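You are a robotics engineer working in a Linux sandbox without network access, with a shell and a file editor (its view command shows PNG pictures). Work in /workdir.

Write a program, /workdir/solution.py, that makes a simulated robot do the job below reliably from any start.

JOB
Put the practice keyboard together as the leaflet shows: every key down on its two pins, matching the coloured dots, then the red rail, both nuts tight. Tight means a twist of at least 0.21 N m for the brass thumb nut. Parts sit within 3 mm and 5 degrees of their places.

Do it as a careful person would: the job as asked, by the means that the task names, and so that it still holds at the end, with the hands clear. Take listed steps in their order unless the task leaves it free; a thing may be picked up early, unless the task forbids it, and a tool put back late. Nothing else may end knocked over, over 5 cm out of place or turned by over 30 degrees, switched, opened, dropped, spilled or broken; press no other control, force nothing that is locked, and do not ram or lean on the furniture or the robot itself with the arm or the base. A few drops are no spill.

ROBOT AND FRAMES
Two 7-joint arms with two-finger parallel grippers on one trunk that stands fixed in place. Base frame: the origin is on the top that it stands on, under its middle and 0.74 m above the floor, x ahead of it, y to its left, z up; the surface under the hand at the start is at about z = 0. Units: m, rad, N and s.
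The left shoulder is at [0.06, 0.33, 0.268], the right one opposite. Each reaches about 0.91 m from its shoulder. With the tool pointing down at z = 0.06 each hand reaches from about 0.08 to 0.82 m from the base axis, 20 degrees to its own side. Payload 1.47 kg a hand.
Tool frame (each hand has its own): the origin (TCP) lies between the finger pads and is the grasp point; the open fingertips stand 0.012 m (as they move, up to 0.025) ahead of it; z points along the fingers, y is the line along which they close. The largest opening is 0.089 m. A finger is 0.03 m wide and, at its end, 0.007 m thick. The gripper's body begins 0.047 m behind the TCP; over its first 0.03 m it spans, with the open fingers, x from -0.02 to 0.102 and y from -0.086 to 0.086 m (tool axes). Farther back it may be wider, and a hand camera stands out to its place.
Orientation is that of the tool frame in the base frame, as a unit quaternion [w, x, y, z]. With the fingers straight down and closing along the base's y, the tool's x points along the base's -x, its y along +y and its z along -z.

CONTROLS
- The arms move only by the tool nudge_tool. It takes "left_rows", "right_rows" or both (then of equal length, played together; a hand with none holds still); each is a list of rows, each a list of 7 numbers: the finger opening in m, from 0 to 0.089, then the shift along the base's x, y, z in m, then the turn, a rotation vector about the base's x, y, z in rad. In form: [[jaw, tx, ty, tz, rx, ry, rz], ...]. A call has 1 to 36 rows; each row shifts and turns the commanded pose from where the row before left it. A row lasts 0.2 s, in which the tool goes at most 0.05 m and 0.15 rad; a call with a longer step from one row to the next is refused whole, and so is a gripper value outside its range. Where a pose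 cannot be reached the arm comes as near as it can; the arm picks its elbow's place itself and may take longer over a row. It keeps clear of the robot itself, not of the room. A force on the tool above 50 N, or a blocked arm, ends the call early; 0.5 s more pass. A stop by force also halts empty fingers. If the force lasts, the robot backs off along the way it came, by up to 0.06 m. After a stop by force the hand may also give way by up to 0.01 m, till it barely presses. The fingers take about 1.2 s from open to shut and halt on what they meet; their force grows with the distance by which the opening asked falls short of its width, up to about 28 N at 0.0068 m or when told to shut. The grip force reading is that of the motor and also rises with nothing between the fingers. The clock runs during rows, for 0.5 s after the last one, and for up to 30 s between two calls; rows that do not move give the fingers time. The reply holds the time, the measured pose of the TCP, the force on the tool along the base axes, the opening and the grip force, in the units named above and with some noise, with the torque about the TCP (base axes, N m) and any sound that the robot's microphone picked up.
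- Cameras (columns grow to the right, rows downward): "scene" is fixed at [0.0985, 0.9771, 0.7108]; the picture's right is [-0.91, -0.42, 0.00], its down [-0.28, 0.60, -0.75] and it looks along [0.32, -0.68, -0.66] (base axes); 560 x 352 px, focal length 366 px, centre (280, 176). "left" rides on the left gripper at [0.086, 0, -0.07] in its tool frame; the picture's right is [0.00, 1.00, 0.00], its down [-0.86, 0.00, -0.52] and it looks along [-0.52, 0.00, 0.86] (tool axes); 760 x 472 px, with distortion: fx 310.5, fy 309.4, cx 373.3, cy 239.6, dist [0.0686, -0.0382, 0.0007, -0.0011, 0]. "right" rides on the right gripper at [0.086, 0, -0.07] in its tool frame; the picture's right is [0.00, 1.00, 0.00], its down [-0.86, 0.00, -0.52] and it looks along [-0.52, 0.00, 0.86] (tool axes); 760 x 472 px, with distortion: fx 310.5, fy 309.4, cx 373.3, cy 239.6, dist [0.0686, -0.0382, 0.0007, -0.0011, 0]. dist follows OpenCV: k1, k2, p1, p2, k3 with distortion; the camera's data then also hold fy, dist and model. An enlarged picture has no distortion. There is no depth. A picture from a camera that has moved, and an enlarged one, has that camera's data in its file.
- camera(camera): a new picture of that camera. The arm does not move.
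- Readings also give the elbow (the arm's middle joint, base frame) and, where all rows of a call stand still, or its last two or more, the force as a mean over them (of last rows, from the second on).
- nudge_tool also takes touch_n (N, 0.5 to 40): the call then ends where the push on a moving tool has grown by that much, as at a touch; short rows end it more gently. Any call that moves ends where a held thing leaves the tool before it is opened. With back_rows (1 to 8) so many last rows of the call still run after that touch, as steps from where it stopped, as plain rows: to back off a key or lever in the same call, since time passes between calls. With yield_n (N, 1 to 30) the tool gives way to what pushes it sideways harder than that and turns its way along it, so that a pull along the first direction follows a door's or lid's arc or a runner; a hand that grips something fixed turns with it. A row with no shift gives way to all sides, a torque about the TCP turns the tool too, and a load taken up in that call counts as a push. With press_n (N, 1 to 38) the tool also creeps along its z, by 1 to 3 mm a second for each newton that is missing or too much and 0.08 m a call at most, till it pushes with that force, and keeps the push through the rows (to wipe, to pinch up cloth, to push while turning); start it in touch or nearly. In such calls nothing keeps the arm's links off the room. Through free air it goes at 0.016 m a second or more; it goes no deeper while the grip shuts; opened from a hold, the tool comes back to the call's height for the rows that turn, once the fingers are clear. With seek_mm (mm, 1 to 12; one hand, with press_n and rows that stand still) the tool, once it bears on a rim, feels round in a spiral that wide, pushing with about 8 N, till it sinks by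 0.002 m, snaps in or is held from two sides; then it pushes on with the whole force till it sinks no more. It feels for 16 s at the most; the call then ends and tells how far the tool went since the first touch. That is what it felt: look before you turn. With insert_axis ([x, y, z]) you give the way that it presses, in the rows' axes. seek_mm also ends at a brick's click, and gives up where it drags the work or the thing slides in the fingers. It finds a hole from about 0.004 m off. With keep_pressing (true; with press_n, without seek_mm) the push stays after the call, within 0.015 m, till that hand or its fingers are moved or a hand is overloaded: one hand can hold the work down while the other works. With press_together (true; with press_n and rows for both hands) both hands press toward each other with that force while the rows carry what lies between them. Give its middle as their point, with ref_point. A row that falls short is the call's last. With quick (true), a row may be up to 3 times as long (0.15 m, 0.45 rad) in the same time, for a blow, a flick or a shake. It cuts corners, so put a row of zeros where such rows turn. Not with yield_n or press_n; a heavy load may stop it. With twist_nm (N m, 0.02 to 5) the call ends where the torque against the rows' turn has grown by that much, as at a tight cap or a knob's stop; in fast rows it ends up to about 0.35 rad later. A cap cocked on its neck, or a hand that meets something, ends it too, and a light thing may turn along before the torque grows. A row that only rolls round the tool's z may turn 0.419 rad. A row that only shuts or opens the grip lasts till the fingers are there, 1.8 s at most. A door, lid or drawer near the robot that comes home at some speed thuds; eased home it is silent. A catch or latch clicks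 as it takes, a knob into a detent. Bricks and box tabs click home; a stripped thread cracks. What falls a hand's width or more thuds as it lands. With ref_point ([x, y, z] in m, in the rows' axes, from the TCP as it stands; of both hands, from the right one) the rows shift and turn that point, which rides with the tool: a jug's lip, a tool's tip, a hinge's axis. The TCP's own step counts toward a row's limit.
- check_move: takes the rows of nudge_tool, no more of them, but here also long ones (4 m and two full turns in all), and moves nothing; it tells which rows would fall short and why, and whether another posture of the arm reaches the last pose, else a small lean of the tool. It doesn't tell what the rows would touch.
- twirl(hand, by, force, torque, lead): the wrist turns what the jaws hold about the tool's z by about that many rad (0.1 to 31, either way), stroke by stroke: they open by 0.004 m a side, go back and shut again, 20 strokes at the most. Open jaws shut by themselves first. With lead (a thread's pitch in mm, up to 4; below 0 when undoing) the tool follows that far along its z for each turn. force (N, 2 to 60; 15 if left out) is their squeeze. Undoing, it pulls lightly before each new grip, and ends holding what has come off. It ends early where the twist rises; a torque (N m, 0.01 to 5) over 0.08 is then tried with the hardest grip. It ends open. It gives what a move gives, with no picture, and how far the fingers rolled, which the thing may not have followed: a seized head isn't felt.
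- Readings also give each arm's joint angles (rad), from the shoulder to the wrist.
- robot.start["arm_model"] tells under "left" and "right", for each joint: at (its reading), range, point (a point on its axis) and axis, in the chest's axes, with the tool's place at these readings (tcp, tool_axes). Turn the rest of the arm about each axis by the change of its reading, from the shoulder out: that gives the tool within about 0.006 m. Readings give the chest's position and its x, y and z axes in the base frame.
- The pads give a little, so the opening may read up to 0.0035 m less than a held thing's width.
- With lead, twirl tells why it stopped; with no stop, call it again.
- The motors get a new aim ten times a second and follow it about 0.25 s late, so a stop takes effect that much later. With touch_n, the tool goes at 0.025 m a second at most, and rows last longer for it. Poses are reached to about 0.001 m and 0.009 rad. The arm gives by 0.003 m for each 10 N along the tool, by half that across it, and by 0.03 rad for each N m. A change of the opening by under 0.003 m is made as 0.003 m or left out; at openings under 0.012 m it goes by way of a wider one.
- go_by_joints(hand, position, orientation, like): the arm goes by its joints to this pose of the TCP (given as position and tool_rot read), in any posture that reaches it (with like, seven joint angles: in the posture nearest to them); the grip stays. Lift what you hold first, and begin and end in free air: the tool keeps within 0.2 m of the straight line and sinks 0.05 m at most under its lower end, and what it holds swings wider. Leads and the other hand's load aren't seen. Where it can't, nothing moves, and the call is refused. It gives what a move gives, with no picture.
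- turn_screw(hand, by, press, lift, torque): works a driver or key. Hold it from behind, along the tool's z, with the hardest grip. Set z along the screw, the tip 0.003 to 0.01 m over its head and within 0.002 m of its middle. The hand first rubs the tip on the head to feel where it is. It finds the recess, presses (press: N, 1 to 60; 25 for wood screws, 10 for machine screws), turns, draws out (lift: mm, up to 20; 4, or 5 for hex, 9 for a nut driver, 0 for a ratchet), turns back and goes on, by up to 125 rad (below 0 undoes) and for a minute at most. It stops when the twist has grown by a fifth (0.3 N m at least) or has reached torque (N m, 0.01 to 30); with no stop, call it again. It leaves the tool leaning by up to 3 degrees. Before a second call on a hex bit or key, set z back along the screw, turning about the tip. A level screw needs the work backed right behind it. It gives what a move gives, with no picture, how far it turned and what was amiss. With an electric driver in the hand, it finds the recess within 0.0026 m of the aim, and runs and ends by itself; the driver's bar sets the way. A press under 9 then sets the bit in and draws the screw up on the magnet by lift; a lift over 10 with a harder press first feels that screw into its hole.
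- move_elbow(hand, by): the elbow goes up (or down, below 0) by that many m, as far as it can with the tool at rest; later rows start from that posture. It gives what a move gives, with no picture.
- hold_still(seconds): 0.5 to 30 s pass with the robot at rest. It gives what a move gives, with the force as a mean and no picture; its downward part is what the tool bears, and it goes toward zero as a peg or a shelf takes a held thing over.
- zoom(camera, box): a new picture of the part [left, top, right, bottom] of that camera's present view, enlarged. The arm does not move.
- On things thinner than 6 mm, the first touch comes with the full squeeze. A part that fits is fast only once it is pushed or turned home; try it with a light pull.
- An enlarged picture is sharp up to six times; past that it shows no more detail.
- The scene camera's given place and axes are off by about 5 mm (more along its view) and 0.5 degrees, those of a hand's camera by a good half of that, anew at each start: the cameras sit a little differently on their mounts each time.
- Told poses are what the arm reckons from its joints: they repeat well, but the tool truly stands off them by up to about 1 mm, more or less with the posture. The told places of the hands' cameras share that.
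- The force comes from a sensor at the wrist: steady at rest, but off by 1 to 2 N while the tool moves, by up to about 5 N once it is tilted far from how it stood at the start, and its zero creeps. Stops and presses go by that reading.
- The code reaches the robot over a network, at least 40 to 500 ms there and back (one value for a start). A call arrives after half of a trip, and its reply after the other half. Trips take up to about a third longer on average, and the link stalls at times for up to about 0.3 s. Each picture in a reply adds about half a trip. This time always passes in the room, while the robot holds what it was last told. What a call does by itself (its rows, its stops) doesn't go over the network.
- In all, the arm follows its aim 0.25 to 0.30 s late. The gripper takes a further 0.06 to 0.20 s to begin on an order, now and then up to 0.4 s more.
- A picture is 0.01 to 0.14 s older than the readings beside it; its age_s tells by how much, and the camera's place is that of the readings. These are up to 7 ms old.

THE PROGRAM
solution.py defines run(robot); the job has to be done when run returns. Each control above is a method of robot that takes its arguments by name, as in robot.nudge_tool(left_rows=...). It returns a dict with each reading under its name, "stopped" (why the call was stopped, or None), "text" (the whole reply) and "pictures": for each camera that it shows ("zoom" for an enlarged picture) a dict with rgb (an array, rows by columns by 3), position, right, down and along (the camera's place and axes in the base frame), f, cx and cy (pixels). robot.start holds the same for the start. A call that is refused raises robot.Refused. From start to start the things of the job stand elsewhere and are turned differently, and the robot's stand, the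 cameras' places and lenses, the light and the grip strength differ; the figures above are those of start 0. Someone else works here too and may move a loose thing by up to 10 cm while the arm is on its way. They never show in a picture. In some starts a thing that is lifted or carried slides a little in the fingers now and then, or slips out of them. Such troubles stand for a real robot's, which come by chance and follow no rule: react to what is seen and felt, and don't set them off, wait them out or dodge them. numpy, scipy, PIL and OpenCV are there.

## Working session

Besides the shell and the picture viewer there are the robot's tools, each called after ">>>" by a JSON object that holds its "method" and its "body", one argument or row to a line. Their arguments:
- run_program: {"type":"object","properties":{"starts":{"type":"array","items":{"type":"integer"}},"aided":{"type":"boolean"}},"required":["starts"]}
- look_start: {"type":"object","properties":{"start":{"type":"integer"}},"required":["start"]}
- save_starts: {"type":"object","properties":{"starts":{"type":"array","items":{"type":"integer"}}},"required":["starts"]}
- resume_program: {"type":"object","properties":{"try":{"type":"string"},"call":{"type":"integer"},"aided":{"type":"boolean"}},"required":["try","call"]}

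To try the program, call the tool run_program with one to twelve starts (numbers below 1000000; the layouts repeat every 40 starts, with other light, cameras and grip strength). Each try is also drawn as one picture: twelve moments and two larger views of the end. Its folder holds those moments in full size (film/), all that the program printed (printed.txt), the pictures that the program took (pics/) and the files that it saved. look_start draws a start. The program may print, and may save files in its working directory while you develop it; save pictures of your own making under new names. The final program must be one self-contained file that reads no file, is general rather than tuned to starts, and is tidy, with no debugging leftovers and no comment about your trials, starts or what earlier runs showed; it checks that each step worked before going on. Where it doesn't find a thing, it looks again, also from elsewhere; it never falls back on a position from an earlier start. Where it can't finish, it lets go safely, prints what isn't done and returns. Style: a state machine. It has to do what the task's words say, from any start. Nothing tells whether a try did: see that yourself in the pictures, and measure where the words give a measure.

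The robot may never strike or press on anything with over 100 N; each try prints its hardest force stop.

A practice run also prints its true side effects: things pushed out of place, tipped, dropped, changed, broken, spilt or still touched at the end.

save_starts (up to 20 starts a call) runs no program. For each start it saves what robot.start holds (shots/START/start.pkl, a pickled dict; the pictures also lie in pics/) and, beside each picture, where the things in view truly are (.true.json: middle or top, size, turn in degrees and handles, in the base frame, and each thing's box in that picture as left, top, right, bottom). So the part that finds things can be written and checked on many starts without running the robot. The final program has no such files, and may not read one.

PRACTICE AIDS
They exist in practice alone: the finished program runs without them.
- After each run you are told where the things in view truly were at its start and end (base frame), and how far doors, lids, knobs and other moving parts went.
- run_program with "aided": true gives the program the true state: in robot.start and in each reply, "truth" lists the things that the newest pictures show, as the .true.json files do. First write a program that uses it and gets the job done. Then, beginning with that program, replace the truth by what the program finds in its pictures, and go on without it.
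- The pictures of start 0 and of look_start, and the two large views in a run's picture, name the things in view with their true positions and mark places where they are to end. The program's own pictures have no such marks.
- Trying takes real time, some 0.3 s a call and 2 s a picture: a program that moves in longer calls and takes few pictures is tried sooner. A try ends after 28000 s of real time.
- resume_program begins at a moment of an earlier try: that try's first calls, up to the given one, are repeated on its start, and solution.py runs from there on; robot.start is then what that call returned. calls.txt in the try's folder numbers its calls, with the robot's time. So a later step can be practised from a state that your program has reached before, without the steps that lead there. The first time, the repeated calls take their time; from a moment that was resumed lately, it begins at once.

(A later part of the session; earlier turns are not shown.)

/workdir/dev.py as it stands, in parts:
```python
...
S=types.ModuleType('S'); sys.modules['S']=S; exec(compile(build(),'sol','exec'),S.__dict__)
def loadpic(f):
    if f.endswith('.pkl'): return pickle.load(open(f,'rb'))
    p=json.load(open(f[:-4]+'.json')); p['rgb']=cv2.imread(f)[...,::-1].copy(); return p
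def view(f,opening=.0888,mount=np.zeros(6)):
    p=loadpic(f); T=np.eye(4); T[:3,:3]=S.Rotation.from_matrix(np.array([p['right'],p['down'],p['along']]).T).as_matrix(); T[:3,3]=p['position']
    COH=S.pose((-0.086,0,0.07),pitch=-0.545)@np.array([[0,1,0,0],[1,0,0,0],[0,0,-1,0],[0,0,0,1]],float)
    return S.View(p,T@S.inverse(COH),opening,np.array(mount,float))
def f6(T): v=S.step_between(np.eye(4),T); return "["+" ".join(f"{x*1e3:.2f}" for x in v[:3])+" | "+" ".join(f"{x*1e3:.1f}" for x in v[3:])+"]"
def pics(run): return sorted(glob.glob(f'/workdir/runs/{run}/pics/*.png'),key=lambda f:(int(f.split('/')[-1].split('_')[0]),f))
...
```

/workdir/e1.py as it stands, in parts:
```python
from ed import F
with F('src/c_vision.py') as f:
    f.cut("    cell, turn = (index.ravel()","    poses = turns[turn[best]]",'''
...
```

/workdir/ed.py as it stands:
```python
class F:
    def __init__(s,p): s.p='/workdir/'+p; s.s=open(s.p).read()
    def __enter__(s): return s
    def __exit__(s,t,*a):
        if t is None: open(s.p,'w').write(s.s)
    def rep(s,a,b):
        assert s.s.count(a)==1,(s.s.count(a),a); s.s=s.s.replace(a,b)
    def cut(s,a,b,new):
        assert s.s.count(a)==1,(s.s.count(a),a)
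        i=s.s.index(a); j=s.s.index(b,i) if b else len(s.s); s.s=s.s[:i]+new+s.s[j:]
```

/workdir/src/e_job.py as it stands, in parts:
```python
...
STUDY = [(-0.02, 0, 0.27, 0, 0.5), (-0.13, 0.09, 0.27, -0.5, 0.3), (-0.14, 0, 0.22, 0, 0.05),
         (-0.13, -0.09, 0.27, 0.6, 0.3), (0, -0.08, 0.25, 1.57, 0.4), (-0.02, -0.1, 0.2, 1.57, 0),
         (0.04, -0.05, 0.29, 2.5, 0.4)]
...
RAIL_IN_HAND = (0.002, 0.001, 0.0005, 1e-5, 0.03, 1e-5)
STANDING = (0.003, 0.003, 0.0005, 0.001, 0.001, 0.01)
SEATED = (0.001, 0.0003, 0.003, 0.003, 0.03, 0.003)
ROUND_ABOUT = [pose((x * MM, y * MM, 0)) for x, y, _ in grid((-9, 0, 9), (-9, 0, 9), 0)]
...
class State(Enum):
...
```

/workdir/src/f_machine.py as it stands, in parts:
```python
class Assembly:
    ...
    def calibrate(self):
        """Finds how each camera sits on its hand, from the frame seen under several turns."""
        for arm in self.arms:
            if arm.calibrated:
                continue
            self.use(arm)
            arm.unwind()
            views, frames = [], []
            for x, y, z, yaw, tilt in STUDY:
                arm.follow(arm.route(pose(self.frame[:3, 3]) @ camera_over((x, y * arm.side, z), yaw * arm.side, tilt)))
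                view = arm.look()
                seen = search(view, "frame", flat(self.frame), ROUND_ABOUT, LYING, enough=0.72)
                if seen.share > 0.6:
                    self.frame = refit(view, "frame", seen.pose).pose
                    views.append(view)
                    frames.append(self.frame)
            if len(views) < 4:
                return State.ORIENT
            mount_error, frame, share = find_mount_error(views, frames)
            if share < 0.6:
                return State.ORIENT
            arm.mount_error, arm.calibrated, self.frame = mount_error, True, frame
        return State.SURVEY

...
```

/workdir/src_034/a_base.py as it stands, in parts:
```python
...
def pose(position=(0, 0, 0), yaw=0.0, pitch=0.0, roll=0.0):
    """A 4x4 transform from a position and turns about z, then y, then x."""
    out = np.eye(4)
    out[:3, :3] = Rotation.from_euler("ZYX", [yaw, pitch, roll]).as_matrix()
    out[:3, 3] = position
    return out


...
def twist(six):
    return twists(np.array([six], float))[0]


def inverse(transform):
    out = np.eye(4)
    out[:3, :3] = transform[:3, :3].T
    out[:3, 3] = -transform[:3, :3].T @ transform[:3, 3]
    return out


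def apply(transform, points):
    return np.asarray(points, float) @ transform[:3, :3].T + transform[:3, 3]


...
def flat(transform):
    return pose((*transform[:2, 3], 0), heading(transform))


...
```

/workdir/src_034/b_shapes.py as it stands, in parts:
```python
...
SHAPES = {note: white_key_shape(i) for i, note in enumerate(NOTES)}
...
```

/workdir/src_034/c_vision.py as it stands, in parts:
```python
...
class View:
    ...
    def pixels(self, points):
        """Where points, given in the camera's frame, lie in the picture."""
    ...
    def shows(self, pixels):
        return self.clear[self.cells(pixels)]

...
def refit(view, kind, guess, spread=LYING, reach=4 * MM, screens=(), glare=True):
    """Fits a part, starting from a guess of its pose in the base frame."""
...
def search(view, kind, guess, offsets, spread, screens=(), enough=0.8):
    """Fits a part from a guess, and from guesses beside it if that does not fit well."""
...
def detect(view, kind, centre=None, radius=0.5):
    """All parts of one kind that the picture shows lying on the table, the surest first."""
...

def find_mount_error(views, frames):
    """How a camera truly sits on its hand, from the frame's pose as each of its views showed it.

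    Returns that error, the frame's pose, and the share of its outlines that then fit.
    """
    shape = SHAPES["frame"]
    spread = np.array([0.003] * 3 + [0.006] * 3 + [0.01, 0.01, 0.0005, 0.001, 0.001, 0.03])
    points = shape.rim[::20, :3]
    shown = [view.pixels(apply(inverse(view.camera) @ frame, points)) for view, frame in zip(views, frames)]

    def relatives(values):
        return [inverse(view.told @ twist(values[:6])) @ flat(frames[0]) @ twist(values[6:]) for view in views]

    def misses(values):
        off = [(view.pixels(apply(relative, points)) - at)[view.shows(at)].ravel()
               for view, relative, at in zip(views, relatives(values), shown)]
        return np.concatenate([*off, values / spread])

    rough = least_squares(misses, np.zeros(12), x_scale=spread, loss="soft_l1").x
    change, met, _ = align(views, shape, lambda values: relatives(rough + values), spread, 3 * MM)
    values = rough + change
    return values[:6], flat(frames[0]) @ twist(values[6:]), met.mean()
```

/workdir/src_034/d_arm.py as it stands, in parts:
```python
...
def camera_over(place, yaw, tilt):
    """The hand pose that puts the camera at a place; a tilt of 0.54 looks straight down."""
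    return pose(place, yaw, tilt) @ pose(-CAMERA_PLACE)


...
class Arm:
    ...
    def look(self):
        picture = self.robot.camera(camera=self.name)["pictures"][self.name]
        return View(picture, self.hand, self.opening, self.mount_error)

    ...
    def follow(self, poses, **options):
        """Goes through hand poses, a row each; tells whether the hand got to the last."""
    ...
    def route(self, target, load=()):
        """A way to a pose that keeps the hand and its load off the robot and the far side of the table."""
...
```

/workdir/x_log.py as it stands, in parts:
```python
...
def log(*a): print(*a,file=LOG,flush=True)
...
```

```bash
cd /workdir && python3 dev.py >/dev/null && cat dev.py && cat > t32.py <<'E'
from t14 import *
import sys,glob
np.set_printoptions(suppress=True,linewidth=200,precision=1)
def calib(views,frame,mode):
    good,frames,shs=[],[],[]
    for v in views:
        if mode==0:
            seen=S.search(v,"frame",S.flat(frame),S.ROUND_ABOUT,S.LYING,enough=.72)
            ok=seen.share>.6
            if ok: frame=S.refit(v,"frame",seen.pose).pose
        else:
            sp=(0.01,0.01,0.005,0.008,0.008,0.08)
            seen=S.search(v,"frame",S.flat(frame),S.ROUND_ABOUT,sp,enough=.72)
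            seen=S.refit(v,"frame",seen.pose,sp)
            ok=seen.share>.6
            if ok: frame=seen.pose
        shs.append(seen.share)
        if ok: good.append(v); frames.append(frame)
    if len(good)<4: return None,None,0,shs
    return (*S.find_mount_error(good,frames),shs)
def studies(run):
    L=open(f'runs/{run}/log.txt').read().split('\n'); P=pics(run)
    low=[i for i,f in enumerate(P[:40]) if i>2 and loadpic(f)['position'][2]<.31]
    out={}
    for side in('left','right'):
        out[side]=[P[i] for i in low if P[i].endswith(side+'.png')][:7]
    fr=re.search(r'\] \[(.*?) \| (.*?)\]',[l for l in L if l.startswith('    mount')][0])
    xyz=np.array(fr.group(1).split(),float)*1e-3; yaw=float(fr.group(2).split()[2])*1e-3
    return out,S.pose((xyz[0],xyz[1],0),yaw)
if __name__=='__main__':
    st,frame=studies('034_start55')
    for mode in(0,1):
        t=time.time(); m,f,sh,shs=calib([view(f,mount=np.zeros(6)) for f in st['right']],frame,mode)
        print(mode,None if m is None else m*1e3,None if m is None else f6(f),sh,np.array(shs)*100,time.time()-t)
E
python3 t32.py
```

```text
import glob,sys,json,pickle,types,numpy as np,cv2
def build(extra=''):
    return ''.join(open(f).read() for f in sorted(glob.glob('/workdir/src/[a-y]_*.py')))+extra
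S=types.ModuleType('S'); sys.modules['S']=S; exec(compile(build(),'sol','exec'),S.__dict__)
def loadpic(f):
    if f.endswith('.pkl'): return pickle.load(open(f,'rb'))
    p=json.load(open(f[:-4]+'.json')); p['rgb']=cv2.imread(f)[...,::-1].copy(); return p
def view(f,opening=.0888,mount=np.zeros(6)):
    p=loadpic(f); T=np.eye(4); T[:3,:3]=S.Rotation.from_matrix(np.array([p['right'],p['down'],p['along']]).T).as_matrix(); T[:3,3]=p['position']
    COH=S.pose((-0.086,0,0.07),pitch=-0.545)@np.array([[0,1,0,0],[1,0,0,0],[0,0,-1,0],[0,0,0,1]],float)
    return S.View(p,T@S.inverse(COH),opening,np.array(mount,float))
def f6(T): v=S.step_between(np.eye(4),T); return "["+" ".join(f"{x*1e3:.2f}" for x in v[:3])+" | "+" ".join(f"{x*1e3:.1f}" for x in v[3:])+"]"
def pics(run): return sorted(glob.glob(f'/workdir/runs/{run}/pics/*.png'),key=lambda f:(int(f.split('/')[-1].split('_')[0]),f))
def draw(view,items,scale=2,mask=False):
    im=cv2.resize(np.clip(view.rgb,0,255).astype(np.uint8)[...,::-1],None,fx=scale,fy=scale,interpolation=cv2.INTER_CUBIC)
    if mask:
        m=cv2.resize(view.clear.astype(np.uint8),None,fx=scale,fy=scale,interpolation=cv2.INTER_NEAREST)==0; im[m]=im[m]//2+np.array([0,0,90],np.uint8)
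    for kind,P in items:
        rim,at,*_=S.edge_candidates(view,S.SHAPES[kind],S.inverse(view.camera)@P,.001,[])
        for u,v in at: cv2.circle(im,(int(((u+.5)*scale-.5)*16),int(((v+.5)*scale-.5)*16)),16,(255,0,255),-1,cv2.LINE_AA,4)
    return im
if __name__=='__main__':
    open('/workdir/solution.py','w').write(build(open(sys.argv[1]).read() if len(sys.argv)>1 else ''))
0 None None 0 [51.6 61.4 82.7 57.9 33.7 72.7 57. ] 3.1905555725097656
1 [ 3.   0.2  7.  -2.5  1.2  1.1] [446.51 133.40 1.23 | 0.2 -0.7 -24.1] 0.7980079681274901 [84.4 88.1 89.9 87.9 73.6 78.5 85. ] 1.8604748249053955
```

```bash
cd /workdir && cat > t33.py <<'E'
from t32 import *
rng=np.random.default_rng(int(sys.argv[1]))
runs=sorted(os.path.basename(r) for r in glob.glob('runs/03[04]_start*') if '55' not in r)[int(sys.argv[1])%2::2]
for run in runs:
    st,frame=studies(run)
    ms=[np.array(re.search(r'\[(.*?)\]',l).group(1).split(),float)*1e-3 for l in open(f'runs/{run}/log.txt') if l.startswith('    mount')]
    for side,m0 in zip(('left','right'),ms):
        for k in range(2):
            tot=rng.normal(size=6)*np.array([2.2,2.2,3.5,4,4,4])*1e-3*2
            views=[view(f,mount=np.zeros(6)) for f in st[side]]
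            for v in views: v.told=v.told@S.twist(m0)@S.inverse(S.twist(tot)); v.camera=v.told.copy()
            fr=S.pose((*rng.normal(size=2)*.005,0))@frame@S.pose(yaw=rng.normal()*.015)
            m,f,sh,shs=calib(views,fr,1)
            print(run,side,tot*1e3,'err',None if m is None else (m-tot)*1e3,f'{sh:.2f}',(np.array(shs)*100).astype(int),flush=True)
E
(python3 t33.py 0 > v/t33a.txt &  python3 t33.py 1 > v/t33b.txt; wait); cat v/t33a.txt v/t33b.txt | awk '{$1=$1};1' | cut -c1-170 | awk 'NR<=200' | python3 -c "
import sys,re,numpy as np
bad=0;n=0
for l in sys.stdin:
    n+=1
    m=re.search(r'err \[(.*?)\]',l)
    e=np.abs(np.array(m.group(1).split(),float)) if m else None
    sh=np.array(re.findall(r'\[(.*?)\]',l)[-1].split(),float)
    if e is None or e[:3].max()>.6 or e[3:].max()>2 or (sh<60).sum()>1: print(l.strip()); bad+=1
print(n,bad)"
```

```text
030_start17 right [-5.7 1.7 3. 5.6 -9.5 -5.3] err None 0.00 [30 27 33 33 79 78 81]
030_start29 left [-9.9 1.7 -4.1 0.9 -0.6 1.6] err [-0.4 -0.3 0.4 -0.6 1. -2.5] 0.83 [34 31 32 92 78 81 86]
034_start48 left [ 4.7 -4.1 5.6 6.8 -5.3 1.3] err [ 0. 0.6 -0.8 -0.1 -1.7 -2.6] 0.84 [32 26 31 88 78 84 87]
034_start52 left [ 1.3 -5.5 5.8 9.6 5.1 4.5] err None 0.00 [ 0 1 0 0 4 14 91]
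034_start61 left [ 7. -4.8 2.5 3.6 -2.9 4.7] err [ 0.1 0.8 -0.2 1.9 -1.6 -4.1] 0.81 [35 29 30 91 79 77 82]
92 5
```

```bash
cd /workdir && python3 - <<'E'
from ed import F
with F('src/c_vision.py') as f:
    f.cut('def find_mount_error(views, frames):','    rough = least_squares','''def find_mount_error(views, frames):
    """How a camera truly sits on its hand, from the frame's poses as some of its views showed them.

    Returns that error, the frame's pose, and the share of its outlines that then fit in all views.
    """
    shape, guess = SHAPES["frame"], flat(next(iter(frames.values())))
    spread = np.array([0.003] * 3 + [0.006] * 3 + [0.01, 0.01, 0.0005, 0.001, 0.001, 0.03])
    points = shape.rim[::20, :3]
    shown = {view: view.pixels(apply(inverse(view.camera) @ frame, points)) for view, frame in frames.items()}

    def relatives(values):
        return [inverse(view.told @ twist(values[:6])) @ guess @ twist(values[6:]) for view in views]

    def misses(values):
        off = [(view.pixels(apply(relative, points)) - shown[view])[view.shows(shown[view])].ravel()
               for view, relative in zip(views, relatives(values)) if view in shown]
        return np.concatenate([*off, values / spread])

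''')
    f.rep('flat(frames[0]) @ twist(values[6:]), met.mean()','guess @ twist(values[6:]), met.mean()')
with F('src/e_job.py') as f:
    f.rep('STANDING = (','UNCALIBRATED = (0.01, 0.01, 0.005, 0.008, 0.008, 0.08)\nSTANDING = (')
with F('src/f_machine.py') as f:
    f.cut('            views, frames = [], []','            mount_error, frame, share','''            views, frames = [], {}
            for x, y, z, yaw, tilt in STUDY:
                arm.follow(arm.route(pose(self.frame[:3, 3]) @ camera_over((x, y * arm.side, z), yaw * arm.side, tilt)))
                views.append(view := arm.look())
                dots = filter(believable, detect(view, "dots", self.frame[:2, 3], 0.2))
                guess = next((seen.pose for seen in dots), self.frame)
                seen = search(view, "frame", flat(guess), ROUND_ABOUT, UNCALIBRATED, enough=0.72)
                if seen.share > 0.6:
                    self.frame = frames[view] = refit(view, "frame", seen.pose, UNCALIBRATED).pose
            if len(frames) < 3:
                return State.ORIENT
''')
E
grep -n "def cut" -A8 ed.py; sed -n '/def calibrate/,/def survey/p' src/f_machine.py; sed -n '/^def find_mount_error/,$p' src/c_vision.py; python3 --version
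```

```text
8:    def cut(s,a,b,new):
9-        assert s.s.count(a)==1,(s.s.count(a),a)
10-        i=s.s.index(a); j=s.s.index(b,i) if b else len(s.s); s.s=s.s[:i]+new+s.s[j:]
    def calibrate(self):
        """Finds how each camera sits on its hand, from the frame seen under several turns."""
        for arm in self.arms:
            if arm.calibrated:
                continue
            self.use(arm)
            arm.unwind()
            views, frames = [], {}
            for x, y, z, yaw, tilt in STUDY:
                arm.follow(arm.route(pose(self.frame[:3, 3]) @ camera_over((x, y * arm.side, z), yaw * arm.side, tilt)))
                views.append(view := arm.look())
                dots = filter(believable, detect(view, "dots", self.frame[:2, 3], 0.2))
                guess = next((seen.pose for seen in dots), self.frame)
                seen = search(view, "frame", flat(guess), ROUND_ABOUT, UNCALIBRATED, enough=0.72)
                if seen.share > 0.6:
                    self.frame = frames[view] = refit(view, "frame", seen.pose, UNCALIBRATED).pose
            if len(frames) < 3:
                return State.ORIENT
            mount_error, frame, share = find_mount_error(views, frames)
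            if share < 0.6:
                return State.ORIENT
            arm.mount_error, arm.calibrated, self.frame = mount_error, True, frame
        return State.SURVEY

    def survey(self):
def find_mount_error(views, frames):
    """How a camera truly sits on its hand, from the frame's poses as some of its views showed them.

    Returns that error, the frame's pose, and the share of its outlines that then fit in all views.
    """
    shape, guess = SHAPES["frame"], flat(next(iter(frames.values())))
    spread = np.array([0.003] * 3 + [0.006] * 3 + [0.01, 0.01, 0.0005, 0.001, 0.001, 0.03])
    points = shape.rim[::20, :3]
    shown = {view: view.pixels(apply(inverse(view.camera) @ frame, points)) for view, frame in frames.items()}

    def relatives(values):
        return [inverse(view.told @ twist(values[:6])) @ guess @ twist(values[6:]) for view in views]

    def misses(values):
        off = [(view.pixels(apply(relative, points)) - shown[view])[view.shows(shown[view])].ravel()
               for view, relative in zip(views, relatives(values)) if view in shown]
        return np.concatenate([*off, values / spread])

    rough = least_squares(misses, np.zeros(12), x_scale=spread, loss="soft_l1").x
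    change, met, _ = align(views, shape, lambda values: relatives(rough + values), spread, 3 * MM)
    values = rough + change
    return values[:6], guess @ twist(values[6:]), met.mean()

Python 3.13.15
```

```bash
cd /workdir && python3 - <<'E'
import re
s=open('t32.py').read()
i=s.index('def calib');j=s.index('def studies')
s=s[:i]+'''def calib(views,frame,mode):
    frames,shs={},[]
    for v in views:
        dots=filter(S.believable,S.detect(v,"dots",frame[:2,3],.2))
        guess=next((seen.pose for seen in dots),frame)
        seen=S.search(v,"frame",S.flat(guess),S.ROUND_ABOUT,S.UNCALIBRATED,enough=.72)
        shs.append(seen.share)
        if seen.share>.6: frame=frames[v]=S.refit(v,"frame",seen.pose,S.UNCALIBRATED).pose
    if len(frames)<3: return None,None,0,shs
    return (*S.find_mount_error(views,frames),shs)
'''+s[j:]
open('t32.py','w').write(s)
E
cat > t33s.py <<'E'
import sys,re,numpy as np
bad=0;n=0
for l in sys.stdin:
    n+=1
    m=re.search(r'err \[(.*?)\]',l)
    e=np.abs(np.array(m.group(1).split(),float)) if m else None
    sh=np.array(re.findall(r'\[(.*?)\]',l)[-1].split(),float)
    if e is None or e[:3].max()>.6 or e[3:].max()>2 or (sh<60).sum()>1: print(l.strip()); bad+=1
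print(n,bad)
E
time (python3 t33.py 0 > v/t33a.txt &  python3 t33.py 1 > v/t33b.txt; wait); cat v/t33a.txt v/t33b.txt | awk '{$1=$1};1' | python3 t33s.py
```

```text
034_start48 left [ 4.7 -4.1 5.6 6.8 -5.3 1.3] err [-0.1 -0.1 -0.2 -1.6 -0.1 -0.3] 0.85 [31 26 31 88 78 85 87]
034_start52 left [ 1.3 -5.5 5.8 9.6 5.1 4.5] err None 0.00 [ 0 0 0 0 3 12 91]
92 2
real	2m58.930s
user	5m36.245s
sys	0m1.678s
```

```bash
cd /workdir && cat summ.py; python3 summ.py 034_start56 | cut -c1-210 | head -120
```

```text
import sys,re,glob
def summ(run,most=14):
    L=open(f'runs/{run}/log.txt').read().split('\n'); st=''; out=[]; last=None
    for n,l in enumerate(L):
        if l and l[0]!=' ': st=' '.join(l.split(' elbow')[0].split()[:1]+l.split(' elbow')[0].split()[5:])
        if l.startswith('      !') and 'move_elbow' in l: continue
        if l.startswith('      !') and 'as much as was asked' in l: continue
        if l.startswith('      !') and 'tighten' in st and 'twist' in l: continue
        if l.startswith(('      !','      ?')) or ('short' in l and 'CARRY' in l) or (l.startswith('    off') and 'CHOOSE' not in l):
            t=re.sub(r'nudge_tool |hand out of reach, approached as far as the arm can: row \d+ |\(1 is at the shoulder\)|stopped in ','',l.strip())
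            if 'short' in l and 'CARRY' in l: t=t[t.index('held'):]
            key=(st.split()[0],re.sub(r'[-\d. ]+','',t)[:50])
            if key!=last and key not in [o[0] for o in out[-3:]] or 'left the' in t: out.append((key,f'{n+1} {st}: {t[:190]}'))
            last=key
    print('==',run)
    for k,o in out[:most]: print('  ',o)
for r in sys.argv[1:]:
    for d in sorted(glob.glob(f'runs/{r}*')): summ(d[5:])
== 034_start56
   252 carry black key 2 left: ! 305 row 4 (left hand): the held thing left the tool ['heard: thud'] [0.44 0.36 0.17]
   256 hunt black key 2 left: ? tilted 89 black key [0.415, 0.383, 0.006] 62.0 90
   288 carry black key 2 left: ! 362 row 4 (left hand): the held thing left the tool [] [0.41 0.58 0.17]
   301 handover black key 2 left: ! 382 row 4 (left hand): the held thing left the tool [] [0.38 0.6  0.17]
   315 shift black key 2 right: ! 411  ['right (row 9: joint 1 at its end ; short by 0.007 m and 0.052 rad)'] [0.31 0.15 0.17]
   318 recover black key 2 right: ! 414  ['right (row 2: joint 1 at its end ; short by 0.034 m and 0.0 rad)'] [0.32 0.15 0.24]
   322 shift black key 2 right: ! 417  ['right (row 20: joint 1, 7 at its end ; short by 0.005 m and 0.0 rad)'] [0.37 0.12 0.2 ]
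   325 recover black key 2 right: ! 420  ['right (row 1: joint 1, 7 at its end ; short by 0.036 m and 0.0 rad)'] [0.37 0.12 0.23]
```

```bash
cd /workdir && grep start52 v/t33?.txt | awk '{$1=$1};1'; head -8 runs/034_start52/log.txt; sed -n 286,335p runs/034_start56/log.txt | cut -c1-220
```

```text
v/t33a.txt:034_start52 left [ -2.8 3.2 -8.2 -11.5 5.1 6. ] err [ 0. -0. -0.1 -0.2 -0.1 -0.1] 0.89 [89 89 88 93 87 86 91]
v/t33a.txt:034_start52 left [ 1.3 -5.5 5.8 9.6 5.1 4.5] err None 0.00 [ 0 0 0 0 3 12 91]
v/t33a.txt:034_start52 right [-0.6 -2.8 0.4 3.3 -2.1 -3.7] err [-0. 0. -0. 0.1 0. 0. ] 0.85 [85 90 93 92 86 84 91]
v/t33a.txt:034_start52 right [ 0.8 -3.5 -2. -7.4 5.4 2.8] err [ 0. 0. -0. 0.1 -0. 0. ] 0.85 [84 89 93 91 85 85 91]
orient call 0 t 0 white key C left elbow z 0.566 [ 0.6 -0.2  0.1  1.9  0.   1.4 -2.5]
      ~ joints [ 0.6 -0.6 -0.2  2.2 -0.1  1.6 -2.5]
calibrate call 22 t 39.3 white key C right elbow z 0.5629 [ 1.1 -0.3 -0.2  1.9  0.1  1.8 -2.7]
    p14 search frame [1.0 1.3 3.1 | -0 12 -0] sh 0.71 e 0.74 n 287 col 0.30
    mount [ 1.67 -1.36  5.64 -4.74 -1.85 -1.7 ] [369.5 -105.3 0.0 | 0 3 43] 0.8880063542494043 7
    mount [ 2.64  2.97  0.56  2.39  1.82 -5.67] [368.1 -105.2 1.0 | -1 2 40] 0.851394422310757 7
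survey call 54 t 93.8 white key C right elbow z 0.5529 [ 0.7 -0.5  0.   2.7 -0.   0.5  0.1]
      ~ joints [ 0.5 -0.6 -0.1  2.2 -0.1  1.6 -2.2]
    F [-0.3 -0.9  0.2] [ 0.09 -0.01  0.02] w 0.0116 held [0.0 0.0 0.0 | 0 0 0]  CARRY
carry call 361 t 683.8 black key 2 left elbow z 0.431 [-1.9  0.9  1.4  2.3 -1.2  1.  -2.9]
      ! 362 nudge_tool stopped in row 4 (left hand): the held thing left the tool [] [0.41 0.58 0.17]
recover call 362 t 685.1 black key 2 left elbow z 0.4638 [-2.1  0.9  1.7  2.2 -0.9  1.3 -3. ]
      ~ joints [ 0.6 -0.6 -0.2  2.2 -0.1  1.6 -2.5]
choose call 368 t 697.0 black key 2 left elbow z 0.5341 [ 0.6 -0.6 -0.2  2.2 -0.1  1.6 -2.5]
hunt call 368 t 697.0 black key 2 left elbow z 0.5341 [ 0.6 -0.6 -0.2  2.2 -0.1  1.6 -2.5]
      ? tilted 98 black key [0.381, 0.608, 0.006] 63.0 90
    p101 anyhow black [382. 608.   6.] [  7.   0. -89.] 0.85 1968
    missing {} astray ['black']
choose call 376 t 708.5 black key 2 left elbow z 0.565 [-0.4 -0.2 -0.3  2.2 -0.3  1.2  1.8]
    plan black left cost 1.94 open 0.0380 w 0.0200 along -0.007 q 1 left 90  [377. 600.  29.] [7. 0. 1.] SHIFT
grasp call 376 t 708.5 black key 2 left elbow z 0.565 [-0.4 -0.2 -0.3  2.2 -0.3  1.2  1.8]
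    F [-0.5 -0.5  0.2] [ 0.05 -0.05  0.  ] w 0.02 held [0.0 0.0 0.0 | 0 0 0]  HANDOVER
handover call 381 t 731.8 black key 2 left elbow z 0.4318 [ 1.1 -0.9 -1.8  2.3 -1.2  1.  -2.9]
      ! 382 nudge_tool stopped in row 4 (left hand): the held thing left the tool [] [0.38 0.6  0.17]
recover call 382 t 733.1 black key 2 left elbow z 0.4629 [ 0.9 -0.9 -1.3  2.3 -0.9  1.3 -3. ]
      ~ joints [ 0.6 -0.6 -0.2  2.2 -0.1  1.6 -2.5]
choose call 388 t 742.0 black key 2 left elbow z 0.5329 [ 0.6 -0.6 -0.2  2.2 -0.1  1.6 -2.5]
hunt call 388 t 742.0 black key 2 left elbow z 0.5329 [ 0.6 -0.6 -0.2  2.2 -0.1  1.6 -2.5]
    p105 anyhow black [381. 606.   6.] [  3.   0. -90.] 0.85 1965
    missing {} astray ['black']
choose call 396 t 753.4 black key 2 left elbow z 0.5651 [-0.3 -0.2 -0.4  2.1 -0.3  1.3  1.9]
    plan black left cost 1.94 open 0.0380 w 0.0200 along -0.007 q 1 left 90  [376. 598.  29.] [3. 0. 0.] SHIFT
grasp call 396 t 753.4 black key 2 left elbow z 0.5651 [-0.3 -0.2 -0.4  2.1 -0.3  1.3  1.9]
    F [-0.3 -0.5  0. ] [0.07 0.01 0.01] w 0.02 held [0.0 0.0 0.0 | 0 0 0]  HANDOVER
handover call 400 t 769.6 black key 2 left elbow z 0.543 [-0.4  0.2 -0.3  2.5  0.1  0.5  2.4]
    F [-1.2 -3.  -0.7] [0.13 0.13 0.02] w 0.0116 held [0.0 0.0 0.0 | 0 0 0]  SHIFT
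shift call 410 t 799.1 black key 2 right elbow z 0.5138 [ 1.4 -0.7 -0.7  2.9  0.5  0.3 -2.8]
      ! 411 nudge_tool  ['right hand out of reach, approached as far as the arm can: row 9 (row 9: joint 1 at its end (1 is at the shoulder); short by 0.007 m and 0.052 rad)'] [0.31 0.15 0.17]
      ~ miss right [-93.9 8.7 12.8 | 259 -69 -537] [ 0.5 -1.1 -0.8]
recover call 411 t 802.1 black key 2 right elbow z 0.4181 [ 3.1 -1.  -1.7  1.8 -0.8  1.3 -2.7]
      ! 414 nudge_tool  ['right hand out of reach, approached as far as the arm can: row 2 (row 2: joint 1 at its end (1 is at the shoulder); short by 0.034 m and 0.0 rad)'] [0.32 0.15 0.24]
      ~ miss right [0.3 -10.9 -32.2 | -2 -9 -6] [ 0.3 -1.5 -1.5]
      ~ joints [ 0.6 -0.6 -0.2  2.2 -0.1  1.6 -2.5]
shift call 416 t 811.9 black key 2 right elbow z 0.5341 [ 0.6 -0.6 -0.2  2.2 -0.1  1.6 -2.5]
      ! 417 nudge_tool  ['right hand out of reach, approached as far as the arm can: row 20 (row 20: joint 1, 7 at its end (1 is at the shoulder); short by 0.005 m and 0.0 rad)'] [0.37 0.12 0.2 ]
      ~ miss right [-127.4 -48.1 47.2 | -2 -4 -164] [ 0.  -1.2 -1.2]
recover call 417 t 817.7 black key 2 right elbow z 0.4362 [ 3.1 -1.  -1.6  1.7 -1.   1.5 -3.1]
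      ! 420 nudge_tool  ['right hand out of reach, approached as far as the arm can: row 1 (row 1: joint 1, 7 at its end (1 is at the shoulder); short by 0.036 m and 0.0 rad)'] [0.37 0.12 0.23]
      ~ miss right [-1.2 0.8 -36.4 | 2 -5 -0] [ 0.  -1.2 -1.3]
      ~ joints [ 0.6 -0.6 -0.2  2.2 -0.1  1.6 -2.5]
shift call 422 t 828.0 black key 2 right elbow z 0.5329 [ 0.6 -0.6 -0.2  2.2 -0.1  1.6 -2.5]
      ! 423 nudge_tool  ['right hand out of reach, approached as far as the arm can: row 20 (row 20: joint 1, 7 at its end (1 is at the shoulder); short by 0.006 m and 0.0 rad)'] [0.37 0.12 0.2 ]
      ~ miss right [-128.4 -48.7 46.9 | -6 3 -163] [ 0.9 -0.9 -1.2]
recover call 423 t 833.1 black key 2 right elbow z 0.4339 [ 3.1 -1.  -1.6  1.7 -1.   1.5 -3.1]
      ! 426 nudge_tool  ['right hand out of reach, approached as far as the arm can: row 1 (row 1: joint 1, 7 at its end (1 is at the shoulder); short by 0.036 m and 0.0 rad)'] [0.37 0.12 0.23]
      ~ miss right [-0.6 0.6 -35.7 | 3 -7 -0] [ 0.6 -1.3 -1.2]
      ~ joints [ 0.6 -0.6 -0.2  2.2 -0.1  1.6 -2.5]
shift call 428 t 842.6 black key 2 right elbow z 0.534 [ 0.6 -0.6 -0.2  2.2 -0.1  1.6 -2.5]
```

```bash
cd /workdir && cat > t34.py <<'E'
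from t32 import *
st,frame=studies('034_start52')
m0=np.array([1.67,-1.36,5.64,-4.74,-1.85,-1.7])*1e-3
for tot in ([1.3,-5.5,5.8,9.6,5.1,4.5],[0,0,10,0,0,0],[0,0,-10,0,0,0],[0,0,0,0,0,0]):
    tot=np.array(tot)*1e-3
    views=[view(f,mount=np.zeros(6)) for f in st['left']+pics('034_start52')[3:12]]
    for v in views: v.told=v.told@S.twist(m0)@S.inverse(S.twist(tot)); v.camera=v.told.copy()
    print(tot*1e3)
    for v in views:
        d=S.detect(v,'dots',frame[:2,3],.2)
        if d: print('  ',v.camera[:3,3].round(2)*100,[(f6(S.inverse(frame)@s.pose),round(s.share,2),round(s.colour,2),s.count) for s in d[:1]])
E
python3 t34.py | sed 's/np.float64//g'
```

```text
[ 1.3 -5.5  5.8  9.6  5.1  4.5]
   [ 35. -11.  27.] [('[5.16 -1.76 0.47 | 0.4 3.0 8.0]', (0.54), (0.46), 128)]
   [24. -2. 28.] [('[4.18 -6.04 0.16 | -0.3 1.0 13.0]', (0.45), (0.94), 128)]
   [ 23. -11.  23.] [('[4.05 -0.45 0.35 | 0.3 2.2 10.2]', (0.3), (0.94), 128)]
   [ 24. -19.  28.] [('[6.41 5.55 0.26 | 1.1 1.6 12.0]', (0.5), (0.94), 128)]
   [18.  9. 46.] [('[6.67 -10.91 0.15 | -1.1 0.9 3.5]', (0.83), (0.66), 104)]
   [27. 28. 46.] [('[9.55 -13.04 0.16 | -2.6 1.0 1.4]', (0.72), (0.5), 112)]
   [18. -9. 46.] [('[9.07 -3.01 0.12 | -0.1 0.7 -4.9]', (0.96), (0.94), 128)]
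   [ 35. -11.  27.] [('[5.16 -1.76 0.47 | 0.4 3.0 8.0]', (0.54), (0.46), 128)]
   [24. -2. 28.] [('[4.18 -6.04 0.16 | -0.3 1.0 13.0]', (0.45), (0.94), 128)]
[ 0.  0. 10.  0.  0.  0.]
   [ 35. -11.  27.] [('[-5.52 2.78 0.12 | -0.0 0.8 16.8]', (0.37), (0.2), 128)]
   [24. -1. 28.] [('[-2.44 -0.26 0.12 | -0.4 0.7 14.2]', (0.4), (0.94), 128)]
   [ 22. -11.  23.] [('[-4.36 0.23 0.23 | -0.2 1.4 1.2]', (0.23), (0.94), 128)]
   [ 24. -20.  28.] [('[-2.19 4.89 0.15 | 0.5 1.0 17.4]', (0.41), (0.94), 128)]
   [18.  9. 46.] [('[-0.89 -3.21 0.15 | -1.1 0.9 -0.6]', (0.88), (0.66), 104)]
   [27. 28. 46.] [('[-2.07 -9.47 0.16 | -2.7 1.0 -0.7]', (0.8), (0.47), 112)]
   [18. -9. 46.] [('[-1.81 -4.94 0.19 | -0.2 1.1 -8.2]', (0.95), (0.94), 128)]
   [ 35. -11.  27.] [('[-5.52 2.78 0.12 | -0.0 0.8 16.8]', (0.37), (0.2), 128)]
   [24. -1. 28.] [('[-2.44 -0.26 0.12 | -0.4 0.7 14.2]', (0.4), (0.94), 128)]
[  0.   0. -10.   0.   0.   0.]
   [24. -2. 26.] [('[2.89 3.80 -0.09 | 0.7 -0.6 3.3]', (0.49), (0.71), 128)]
   [ 23. -11.  21.] [('[4.93 1.09 -0.19 | 0.6 -1.1 1.7]', (0.35), (0.66), 128)]
   [ 24. -19.  26.] [('[2.34 -0.59 -0.11 | -0.2 -0.7 8.9]', (0.41), (0.91), 128)]
   [18.  9. 44.] [('[1.64 3.50 -0.14 | 1.1 -0.9 4.5]', (0.87), (0.66), 104)]
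   [18. -9. 44.] [('[0.47 -0.24 -0.10 | 0.3 -0.6 -1.8]', (0.62), (0.94), 128)]
   [24. -2. 26.] [('[2.89 3.80 -0.09 | 0.7 -0.6 3.3]', (0.49), (0.71), 128)]
[0. 0. 0. 0. 0. 0.]
   [ 35. -11.  26.] [('[0.04 0.33 0.13 | 0.1 0.9 1.9]', (0.9), (0.46), 128)]
   [24. -2. 27.] [('[0.17 -0.07 0.11 | -0.5 0.7 0.3]', (0.97), (0.94), 128)]
   [ 23. -11.  22.] [('[0.16 0.16 0.09 | -0.2 0.5 0.5]', (0.97), (0.94), 128)]
   [ 24. -20.  27.] [('[0.07 0.36 0.06 | 0.2 0.4 1.5]', (0.95), (0.94), 128)]
   [18.  9. 45.] [('[0.33 -0.11 0.01 | 0.0 0.0 0.3]', (0.97), (0.66), 104)]
   [27. 28. 45.] [('[1.62 -0.52 0.02 | -0.3 0.1 1.8]', (0.92), (0.17), 112)]
   [18. -9. 45.] [('[-0.58 -3.04 -0.19 | 0.3 -1.2 -6.8]', (0.96), (0.94), 128)]
   [ 35. -11.  26.] [('[0.04 0.33 0.13 | 0.1 0.9 1.9]', (0.9), (0.46), 128)]
   [24. -2. 27.] [('[0.17 -0.07 0.11 | -0.5 0.7 0.3]', (0.97), (0.94), 128)]
```

```bash
cd /workdir && python3 - <<'E'
from ed import F
with F('src/f_machine.py') as f:
    f.rep('''                dots = filter(believable, detect(view, "dots", self.frame[:2, 3], 0.2))
                guess = next((seen.pose for seen in dots), self.frame)
''','''                dots = detect(view, "dots", self.frame[:2, 3], 0.2)
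                guess = next((seen.pose for seen in dots if seen.colour > 0.6), self.frame)
''')
with F('t32.py') as f:
    f.rep('''dots=filter(S.believable,S.detect(v,"dots",frame[:2,3],.2))''','''dots=[s for s in S.detect(v,"dots",frame[:2,3],.2) if s.colour>.6]''')
E
time (python3 t33.py 0 > v/t33a.txt &  python3 t33.py 3 > v/t33b.txt; wait); cat v/t33a.txt v/t33b.txt | awk '{$1=$1};1' | python3 t33s.py; cat x_map.py | head -30
```

```text
92 0

np.set_printoptions(suppress=True,linewidth=200,precision=1)
def run(robot):
    a=Arm.__new__(Arm); a.robot=robot; a.name='right'; a.side=-1; a.jaw=0.0
    a.reply=robot.hold_still(seconds=0.5); a.aim=a.hand; a.mount_error=np.zeros(6)
    h0=a.hand.copy(); print(h0[:3,3]*1e3, a.opening, a.reading('force'))
    for k,(dx,dy) in enumerate([(0,0),(1.0,-1),(0.5,0.8),(-3,-3),(-1,-3.5),(-3.5,0),(1.5,1.5),(0,0)]):
        up=pose((dx*MM,dy*MM,-4*MM))@h0
        a.follow([pose((0,-3*MM,0))@up,pose((-3*MM,0,0))@up,up,up])
        p0=(a.hand[:3,3]-h0[:3,3])*1e3; f0=a.reading('force'); t0=a.reply['t']
        a.reply=robot.nudge_tool(right_rows=[[0,0,0,0,0,0,0]]*5,press_n=5,seek_mm=4); a.aim=a.hand
        p=(a.hand[:3,3]-h0[:3,3])*1e3+(0,0,14)
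        print(dx,dy,'from',p0[:2],'to',p,step_between(h0,a.hand)[3:]*1e3,'F',a.reading('force')-f0,'dt',round(a.reply['t']-t0,1),a.reply['stopped'],[l for l in a.reply['text'].split('\n') if not l.startswith(('left_','right_','chest','t:','truth','stops so far','stopped in','left joints','right joints'))])
        a.follow([raised(a.aim,0.004),raised(a.aim,0.008),raised(a.aim,0.011)])
real	3m0.444s
user	5m46.448s
sys	0m1.953s
```

```bash
cd /workdir && grep -v "^    F\|^      ~ joints" runs/034_start47/log.txt | awk '/^(hunt|grasp|push|recover|handover|shift|survey)/{print substr($0,1,48)} /^      [!?]/{print substr($0,1,150)} /anyhow|plan.*SHIFT/{print substr($0,1,140)}' | grep -v "torque grew" | awk 'BEGIN{p=""} {if($1=="grasp"){g=$0; next} if(g!="" && ($1=="!"||$1=="hunt"||$1=="shift"||$1=="handover")){print g; g=""} print}' | head -110
```

```text
survey call 40 t 71.9 white key C right elbow z 
recover call 73 t 148.8 white key C right elbow 
recover call 77 t 153.6 white key C right elbow 
grasp call 65 t 129.7 white key C right elbow z 
shift call 79 t 157.2 white key C right elbow z 
hunt call 85 t 172.9 white key C right elbow z 0
    p36 anyhow C [195.  50.  12.] [-90.  -0.   2.] 0.60 1634
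grasp call 103 t 214.4 white key C left elbow z 
      ! 122 nudge_tool  ['left hand out of reach, approached as far as the arm can: row 4 (row 4: joint 1 at its end (1 is at the shoulder); short by 
recover call 122 t 254.9 white key C left elbow 
      ! 125 nudge_tool  ['left hand out of reach, approached as far as the arm can: row 2 (row 2: joint 1 at its end (1 is at the shoulder); short by 
      ! 126 nudge_tool  ['left hand out of reach, approached as far as the arm can: row 1 (row 1: joint 1 at its end (1 is at the shoulder); short by 
    plan G left cost 2.61 open 0.0263 w 0.0223 along -0.107 q 0 left 0  [294.  44.  37.] [-180.    0.    0.] SHIFT
    plan G left cost 2.36 open 0.0263 w 0.0223 along -0.107 q 0 left 0  [294.  45.  37.] [ 0. -0. -0.] SHIFT
grasp call 200 t 413.9 white key G left elbow z 
      ! 206 nudge_tool stopped in row 13 (left hand): the force on the tool changed by as much as was asked [] [0.29 0.04 0.04]
    plan G left cost 2.36 open 0.0263 w 0.0223 along -0.107 q 0 left 0  [294.  45.  37.] [-180.    0.    0.] SHIFT
    plan G left cost 2.37 open 0.0263 w 0.0223 along -0.107 q 0 left 0  [294.  45.  37.] [-180.    0.   -0.] SHIFT
grasp call 211 t 448.2 white key G left elbow z 
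      ! 214 nudge_tool stopped in row 13 (left hand): the force on the tool changed by as much as was asked [] [0.29 0.04 0.04]
hunt call 217 t 464.2 white key G left elbow z 0
    p66 anyhow G [390.  44.  12.] [-0.  0.  9.] 0.55 1373
    plan G left cost 3.33 open 0.0263 w 0.0223 along -0.122 q 0 left 0  [279.  44.  37.] [ 0.  0. -0.] SHIFT
    plan G left cost 2.93 open 0.0263 w 0.0223 along -0.122 q 0 left 0  [279.  44.  37.] [ 0. -0.  0.] SHIFT
grasp call 227 t 487.6 white key G left elbow z 
      ! 230 nudge_tool stopped in row 13 (left hand): the force on the tool changed by as much as was asked [] [0.28 0.04 0.04]
hunt call 233 t 503.9 white key G left elbow z 0
    p71 anyhow G [391.  44.  12.] [ 0. -0.  3.] 0.59 1456
    plan G left cost 3.03 open 0.0263 w 0.0223 along -0.122 q 0 left 0  [279.  44.  37.] [-180.    0.    0.] SHIFT
    plan G left cost 3.14 open 0.0263 w 0.0223 along -0.122 q 0 left 0  [279.  44.  37.] [-180.    0.   -0.] SHIFT
grasp call 243 t 527.3 white key G left elbow z 
      ! 246 nudge_tool stopped in row 5 (left hand): the force on the tool changed by as much as was asked [] [0.28 0.04 0.07]
hunt call 249 t 541.9 white key G left elbow z 0
    p76 anyhow G [390.  44.  12.] [0. 0. 4.] 0.57 1391
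    plan G left cost 2.88 open 0.0263 w 0.0223 along -0.137 q 0 left 0  [264.  45.  37.] [ 0. -0.  0.] SHIFT
    plan G left cost 3.54 open 0.0263 w 0.0223 along -0.137 q 0 left 0  [264.  44.  37.] [ 0. -0. -0.] SHIFT
grasp call 261 t 565.5 white key G left elbow z 
      ! 264 nudge_tool stopped in row 13 (left hand): the force on the tool changed by as much as was asked [] [0.26 0.04 0.04]
hunt call 267 t 582.5 white key G left elbow z 0
    p81 anyhow G [390.  44.  12.] [-0.  0.  6.] 0.57 1385
    plan G left cost 3.67 open 0.0263 w 0.0223 along -0.137 q 0 left 0  [264.  44.  37.] [-180.    0.   -0.] SHIFT
    plan G left cost 2.93 open 0.0263 w 0.0223 along -0.137 q 0 left 0  [264.  45.  37.] [-180.    0.    0.] SHIFT
grasp call 279 t 605.6 white key G left elbow z 
      ! 282 nudge_tool stopped in row 13 (left hand): the force on the tool changed by as much as was asked [] [0.26 0.04 0.04]
hunt call 285 t 622.4 white key G left elbow z 0
    p86 anyhow G [391.  44.  12.] [-0.  0.  5.] 0.59 1442
    plan G left cost 4.54 open 0.0263 w 0.0223 along -0.107 q 0 left 0  [294.  44.  37.] [ 0. -0.  0.] SHIFT
    plan G left cost 4.53 open 0.0263 w 0.0223 along -0.107 q 0 left 0  [294.  44.  37.] [-180.    0.    0.] SHIFT
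grasp call 295 t 644.9 white key G left elbow z 
      ! 298 nudge_tool stopped in row 13 (left hand): the force on the tool changed by as much as was asked [] [0.29 0.04 0.04]
hunt call 301 t 665.5 white key G left elbow z 0
    p91 anyhow G [390.  44.  12.] [-0.  0.  7.] 0.59 1457
    plan G left cost 4.50 open 0.0263 w 0.0223 along -0.107 q 0 left 0  [294.  44.  37.] [ 0. -0. -0.] SHIFT
    plan G left cost 4.74 open 0.0263 w 0.0223 along -0.107 q 0 left 0  [294.  44.  37.] [ 0. -0. -0.] SHIFT
grasp call 311 t 690.0 white key G left elbow z 
      ! 314 nudge_tool stopped in row 13 (left hand): the force on the tool changed by as much as was asked [] [0.29 0.04 0.04]
hunt call 317 t 706.9 white key G left elbow z 0
    p96 anyhow G [390.  44.  12.] [ 0. -0.  5.] 0.57 1397
    plan G left cost 4.79 open 0.0162 w 0.0122 along -0.077 q 0 left 0  [318.  46.  36.] [-180.   14.   -0.] SHIFT
    plan G left cost 4.34 open 0.0263 w 0.0223 along -0.122 q 0 left 0  [279.  45.  37.] [ 0. -0.  0.] SHIFT
grasp call 328 t 730.2 white key G left elbow z 
      ! 331 nudge_tool stopped in row 13 (left hand): the force on the tool changed by as much as was asked [] [0.28 0.05 0.04]
hunt call 334 t 751.1 white key G left elbow z 0
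    p101 anyhow G [390.  44.  12.] [-0.  0.  5.] 0.59 1430
    plan G left cost 4.36 open 0.0263 w 0.0223 along -0.122 q 0 left 0  [279.  45.  37.] [-180.    0.    0.] SHIFT
    plan G left cost 4.77 open 0.0263 w 0.0223 along -0.122 q 0 left 0  [279.  44.  37.] [-180.    0.    0.] SHIFT
grasp call 344 t 774.4 white key G left elbow z 
      ! 347 nudge_tool stopped in row 13 (left hand): the force on the tool changed by as much as was asked [] [0.28 0.04 0.04]
hunt call 350 t 790.4 white key G left elbow z 0
    p106 anyhow G [390.  44.  13.] [-0. -0.  4.] 0.60 1467
    plan G left cost 4.66 open 0.0162 w 0.0122 along -0.077 q 0 left 0  [317.  46.  36.] [  0. -14.  -0.] SHIFT
    plan G left cost 4.90 open 0.0162 w 0.0122 along -0.077 q 0 left 0  [318.  46.  36.] [  0. -14.  -0.] SHIFT
grasp call 362 t 814.3 white key G left elbow z 
      ! 365 nudge_tool stopped in row 14 (left hand): the force on the tool changed by as much as was asked [] [0.32 0.05 0.04]
shift call 366 t 828.8 white key G left elbow z 
      ! 370 nudge_tool stopped in row 28 (left hand): the force on the tool changed by as much as was asked [] [0.21 0.06 0.04]
grasp call 382 t 864.0 white key G right elbow z
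      ! 386 nudge_tool stopped in row 10 (right hand): the force on the tool changed by as much as was asked [] [ 0.21 -0.06  0.05]
hunt call 389 t 880.6 white key G right elbow z 
    p114 anyhow G [208.  -9.  13.] [-90.  -1.  -0.] 0.62 1521
    plan G left cost 1.51 open 0.0192 w 0.0122 along -0.062 q 0 left 0  [211.  44.  37.] [-90.  -0.  -0.] SHIFT
    plan G left cost 1.51 open 0.0192 w 0.0122 along -0.062 q 0 left 0  [211.  43.  37.] [-90.  -0.   0.] SHIFT
grasp call 405 t 920.4 white key G left elbow z 
shift call 409 t 936.9 white key G left elbow z 
    plan rail left cost 1.32 open 0.0290 w 0.0220 along -0.006 q 0 left 0  [124. 122.  30.] [-103.    0.    0.] SHIFT
    plan rail left cost 1.32 open 0.0290 w 0.0220 along -0.006 q 0 left 0  [126. 123.  30.] [-103.   -0.    0.] SHIFT
grasp call 615 t 1353.5 red rail left elbow z 0.
shift call 620 t 1374.4 red rail left elbow z 0.
      ! 624 nudge_tool stopped in row 28 (left hand): the force on the tool changed by as much as was asked [] [0.33 0.08 0.03]
grasp call 752 t 1740.2 thumb nut 2 right elbow 
      ! 763 nudge_tool stopped in row 11 (right hand): the force on the tool changed by as much as was asked [] [ 0.46 -0.2   0.11]
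```

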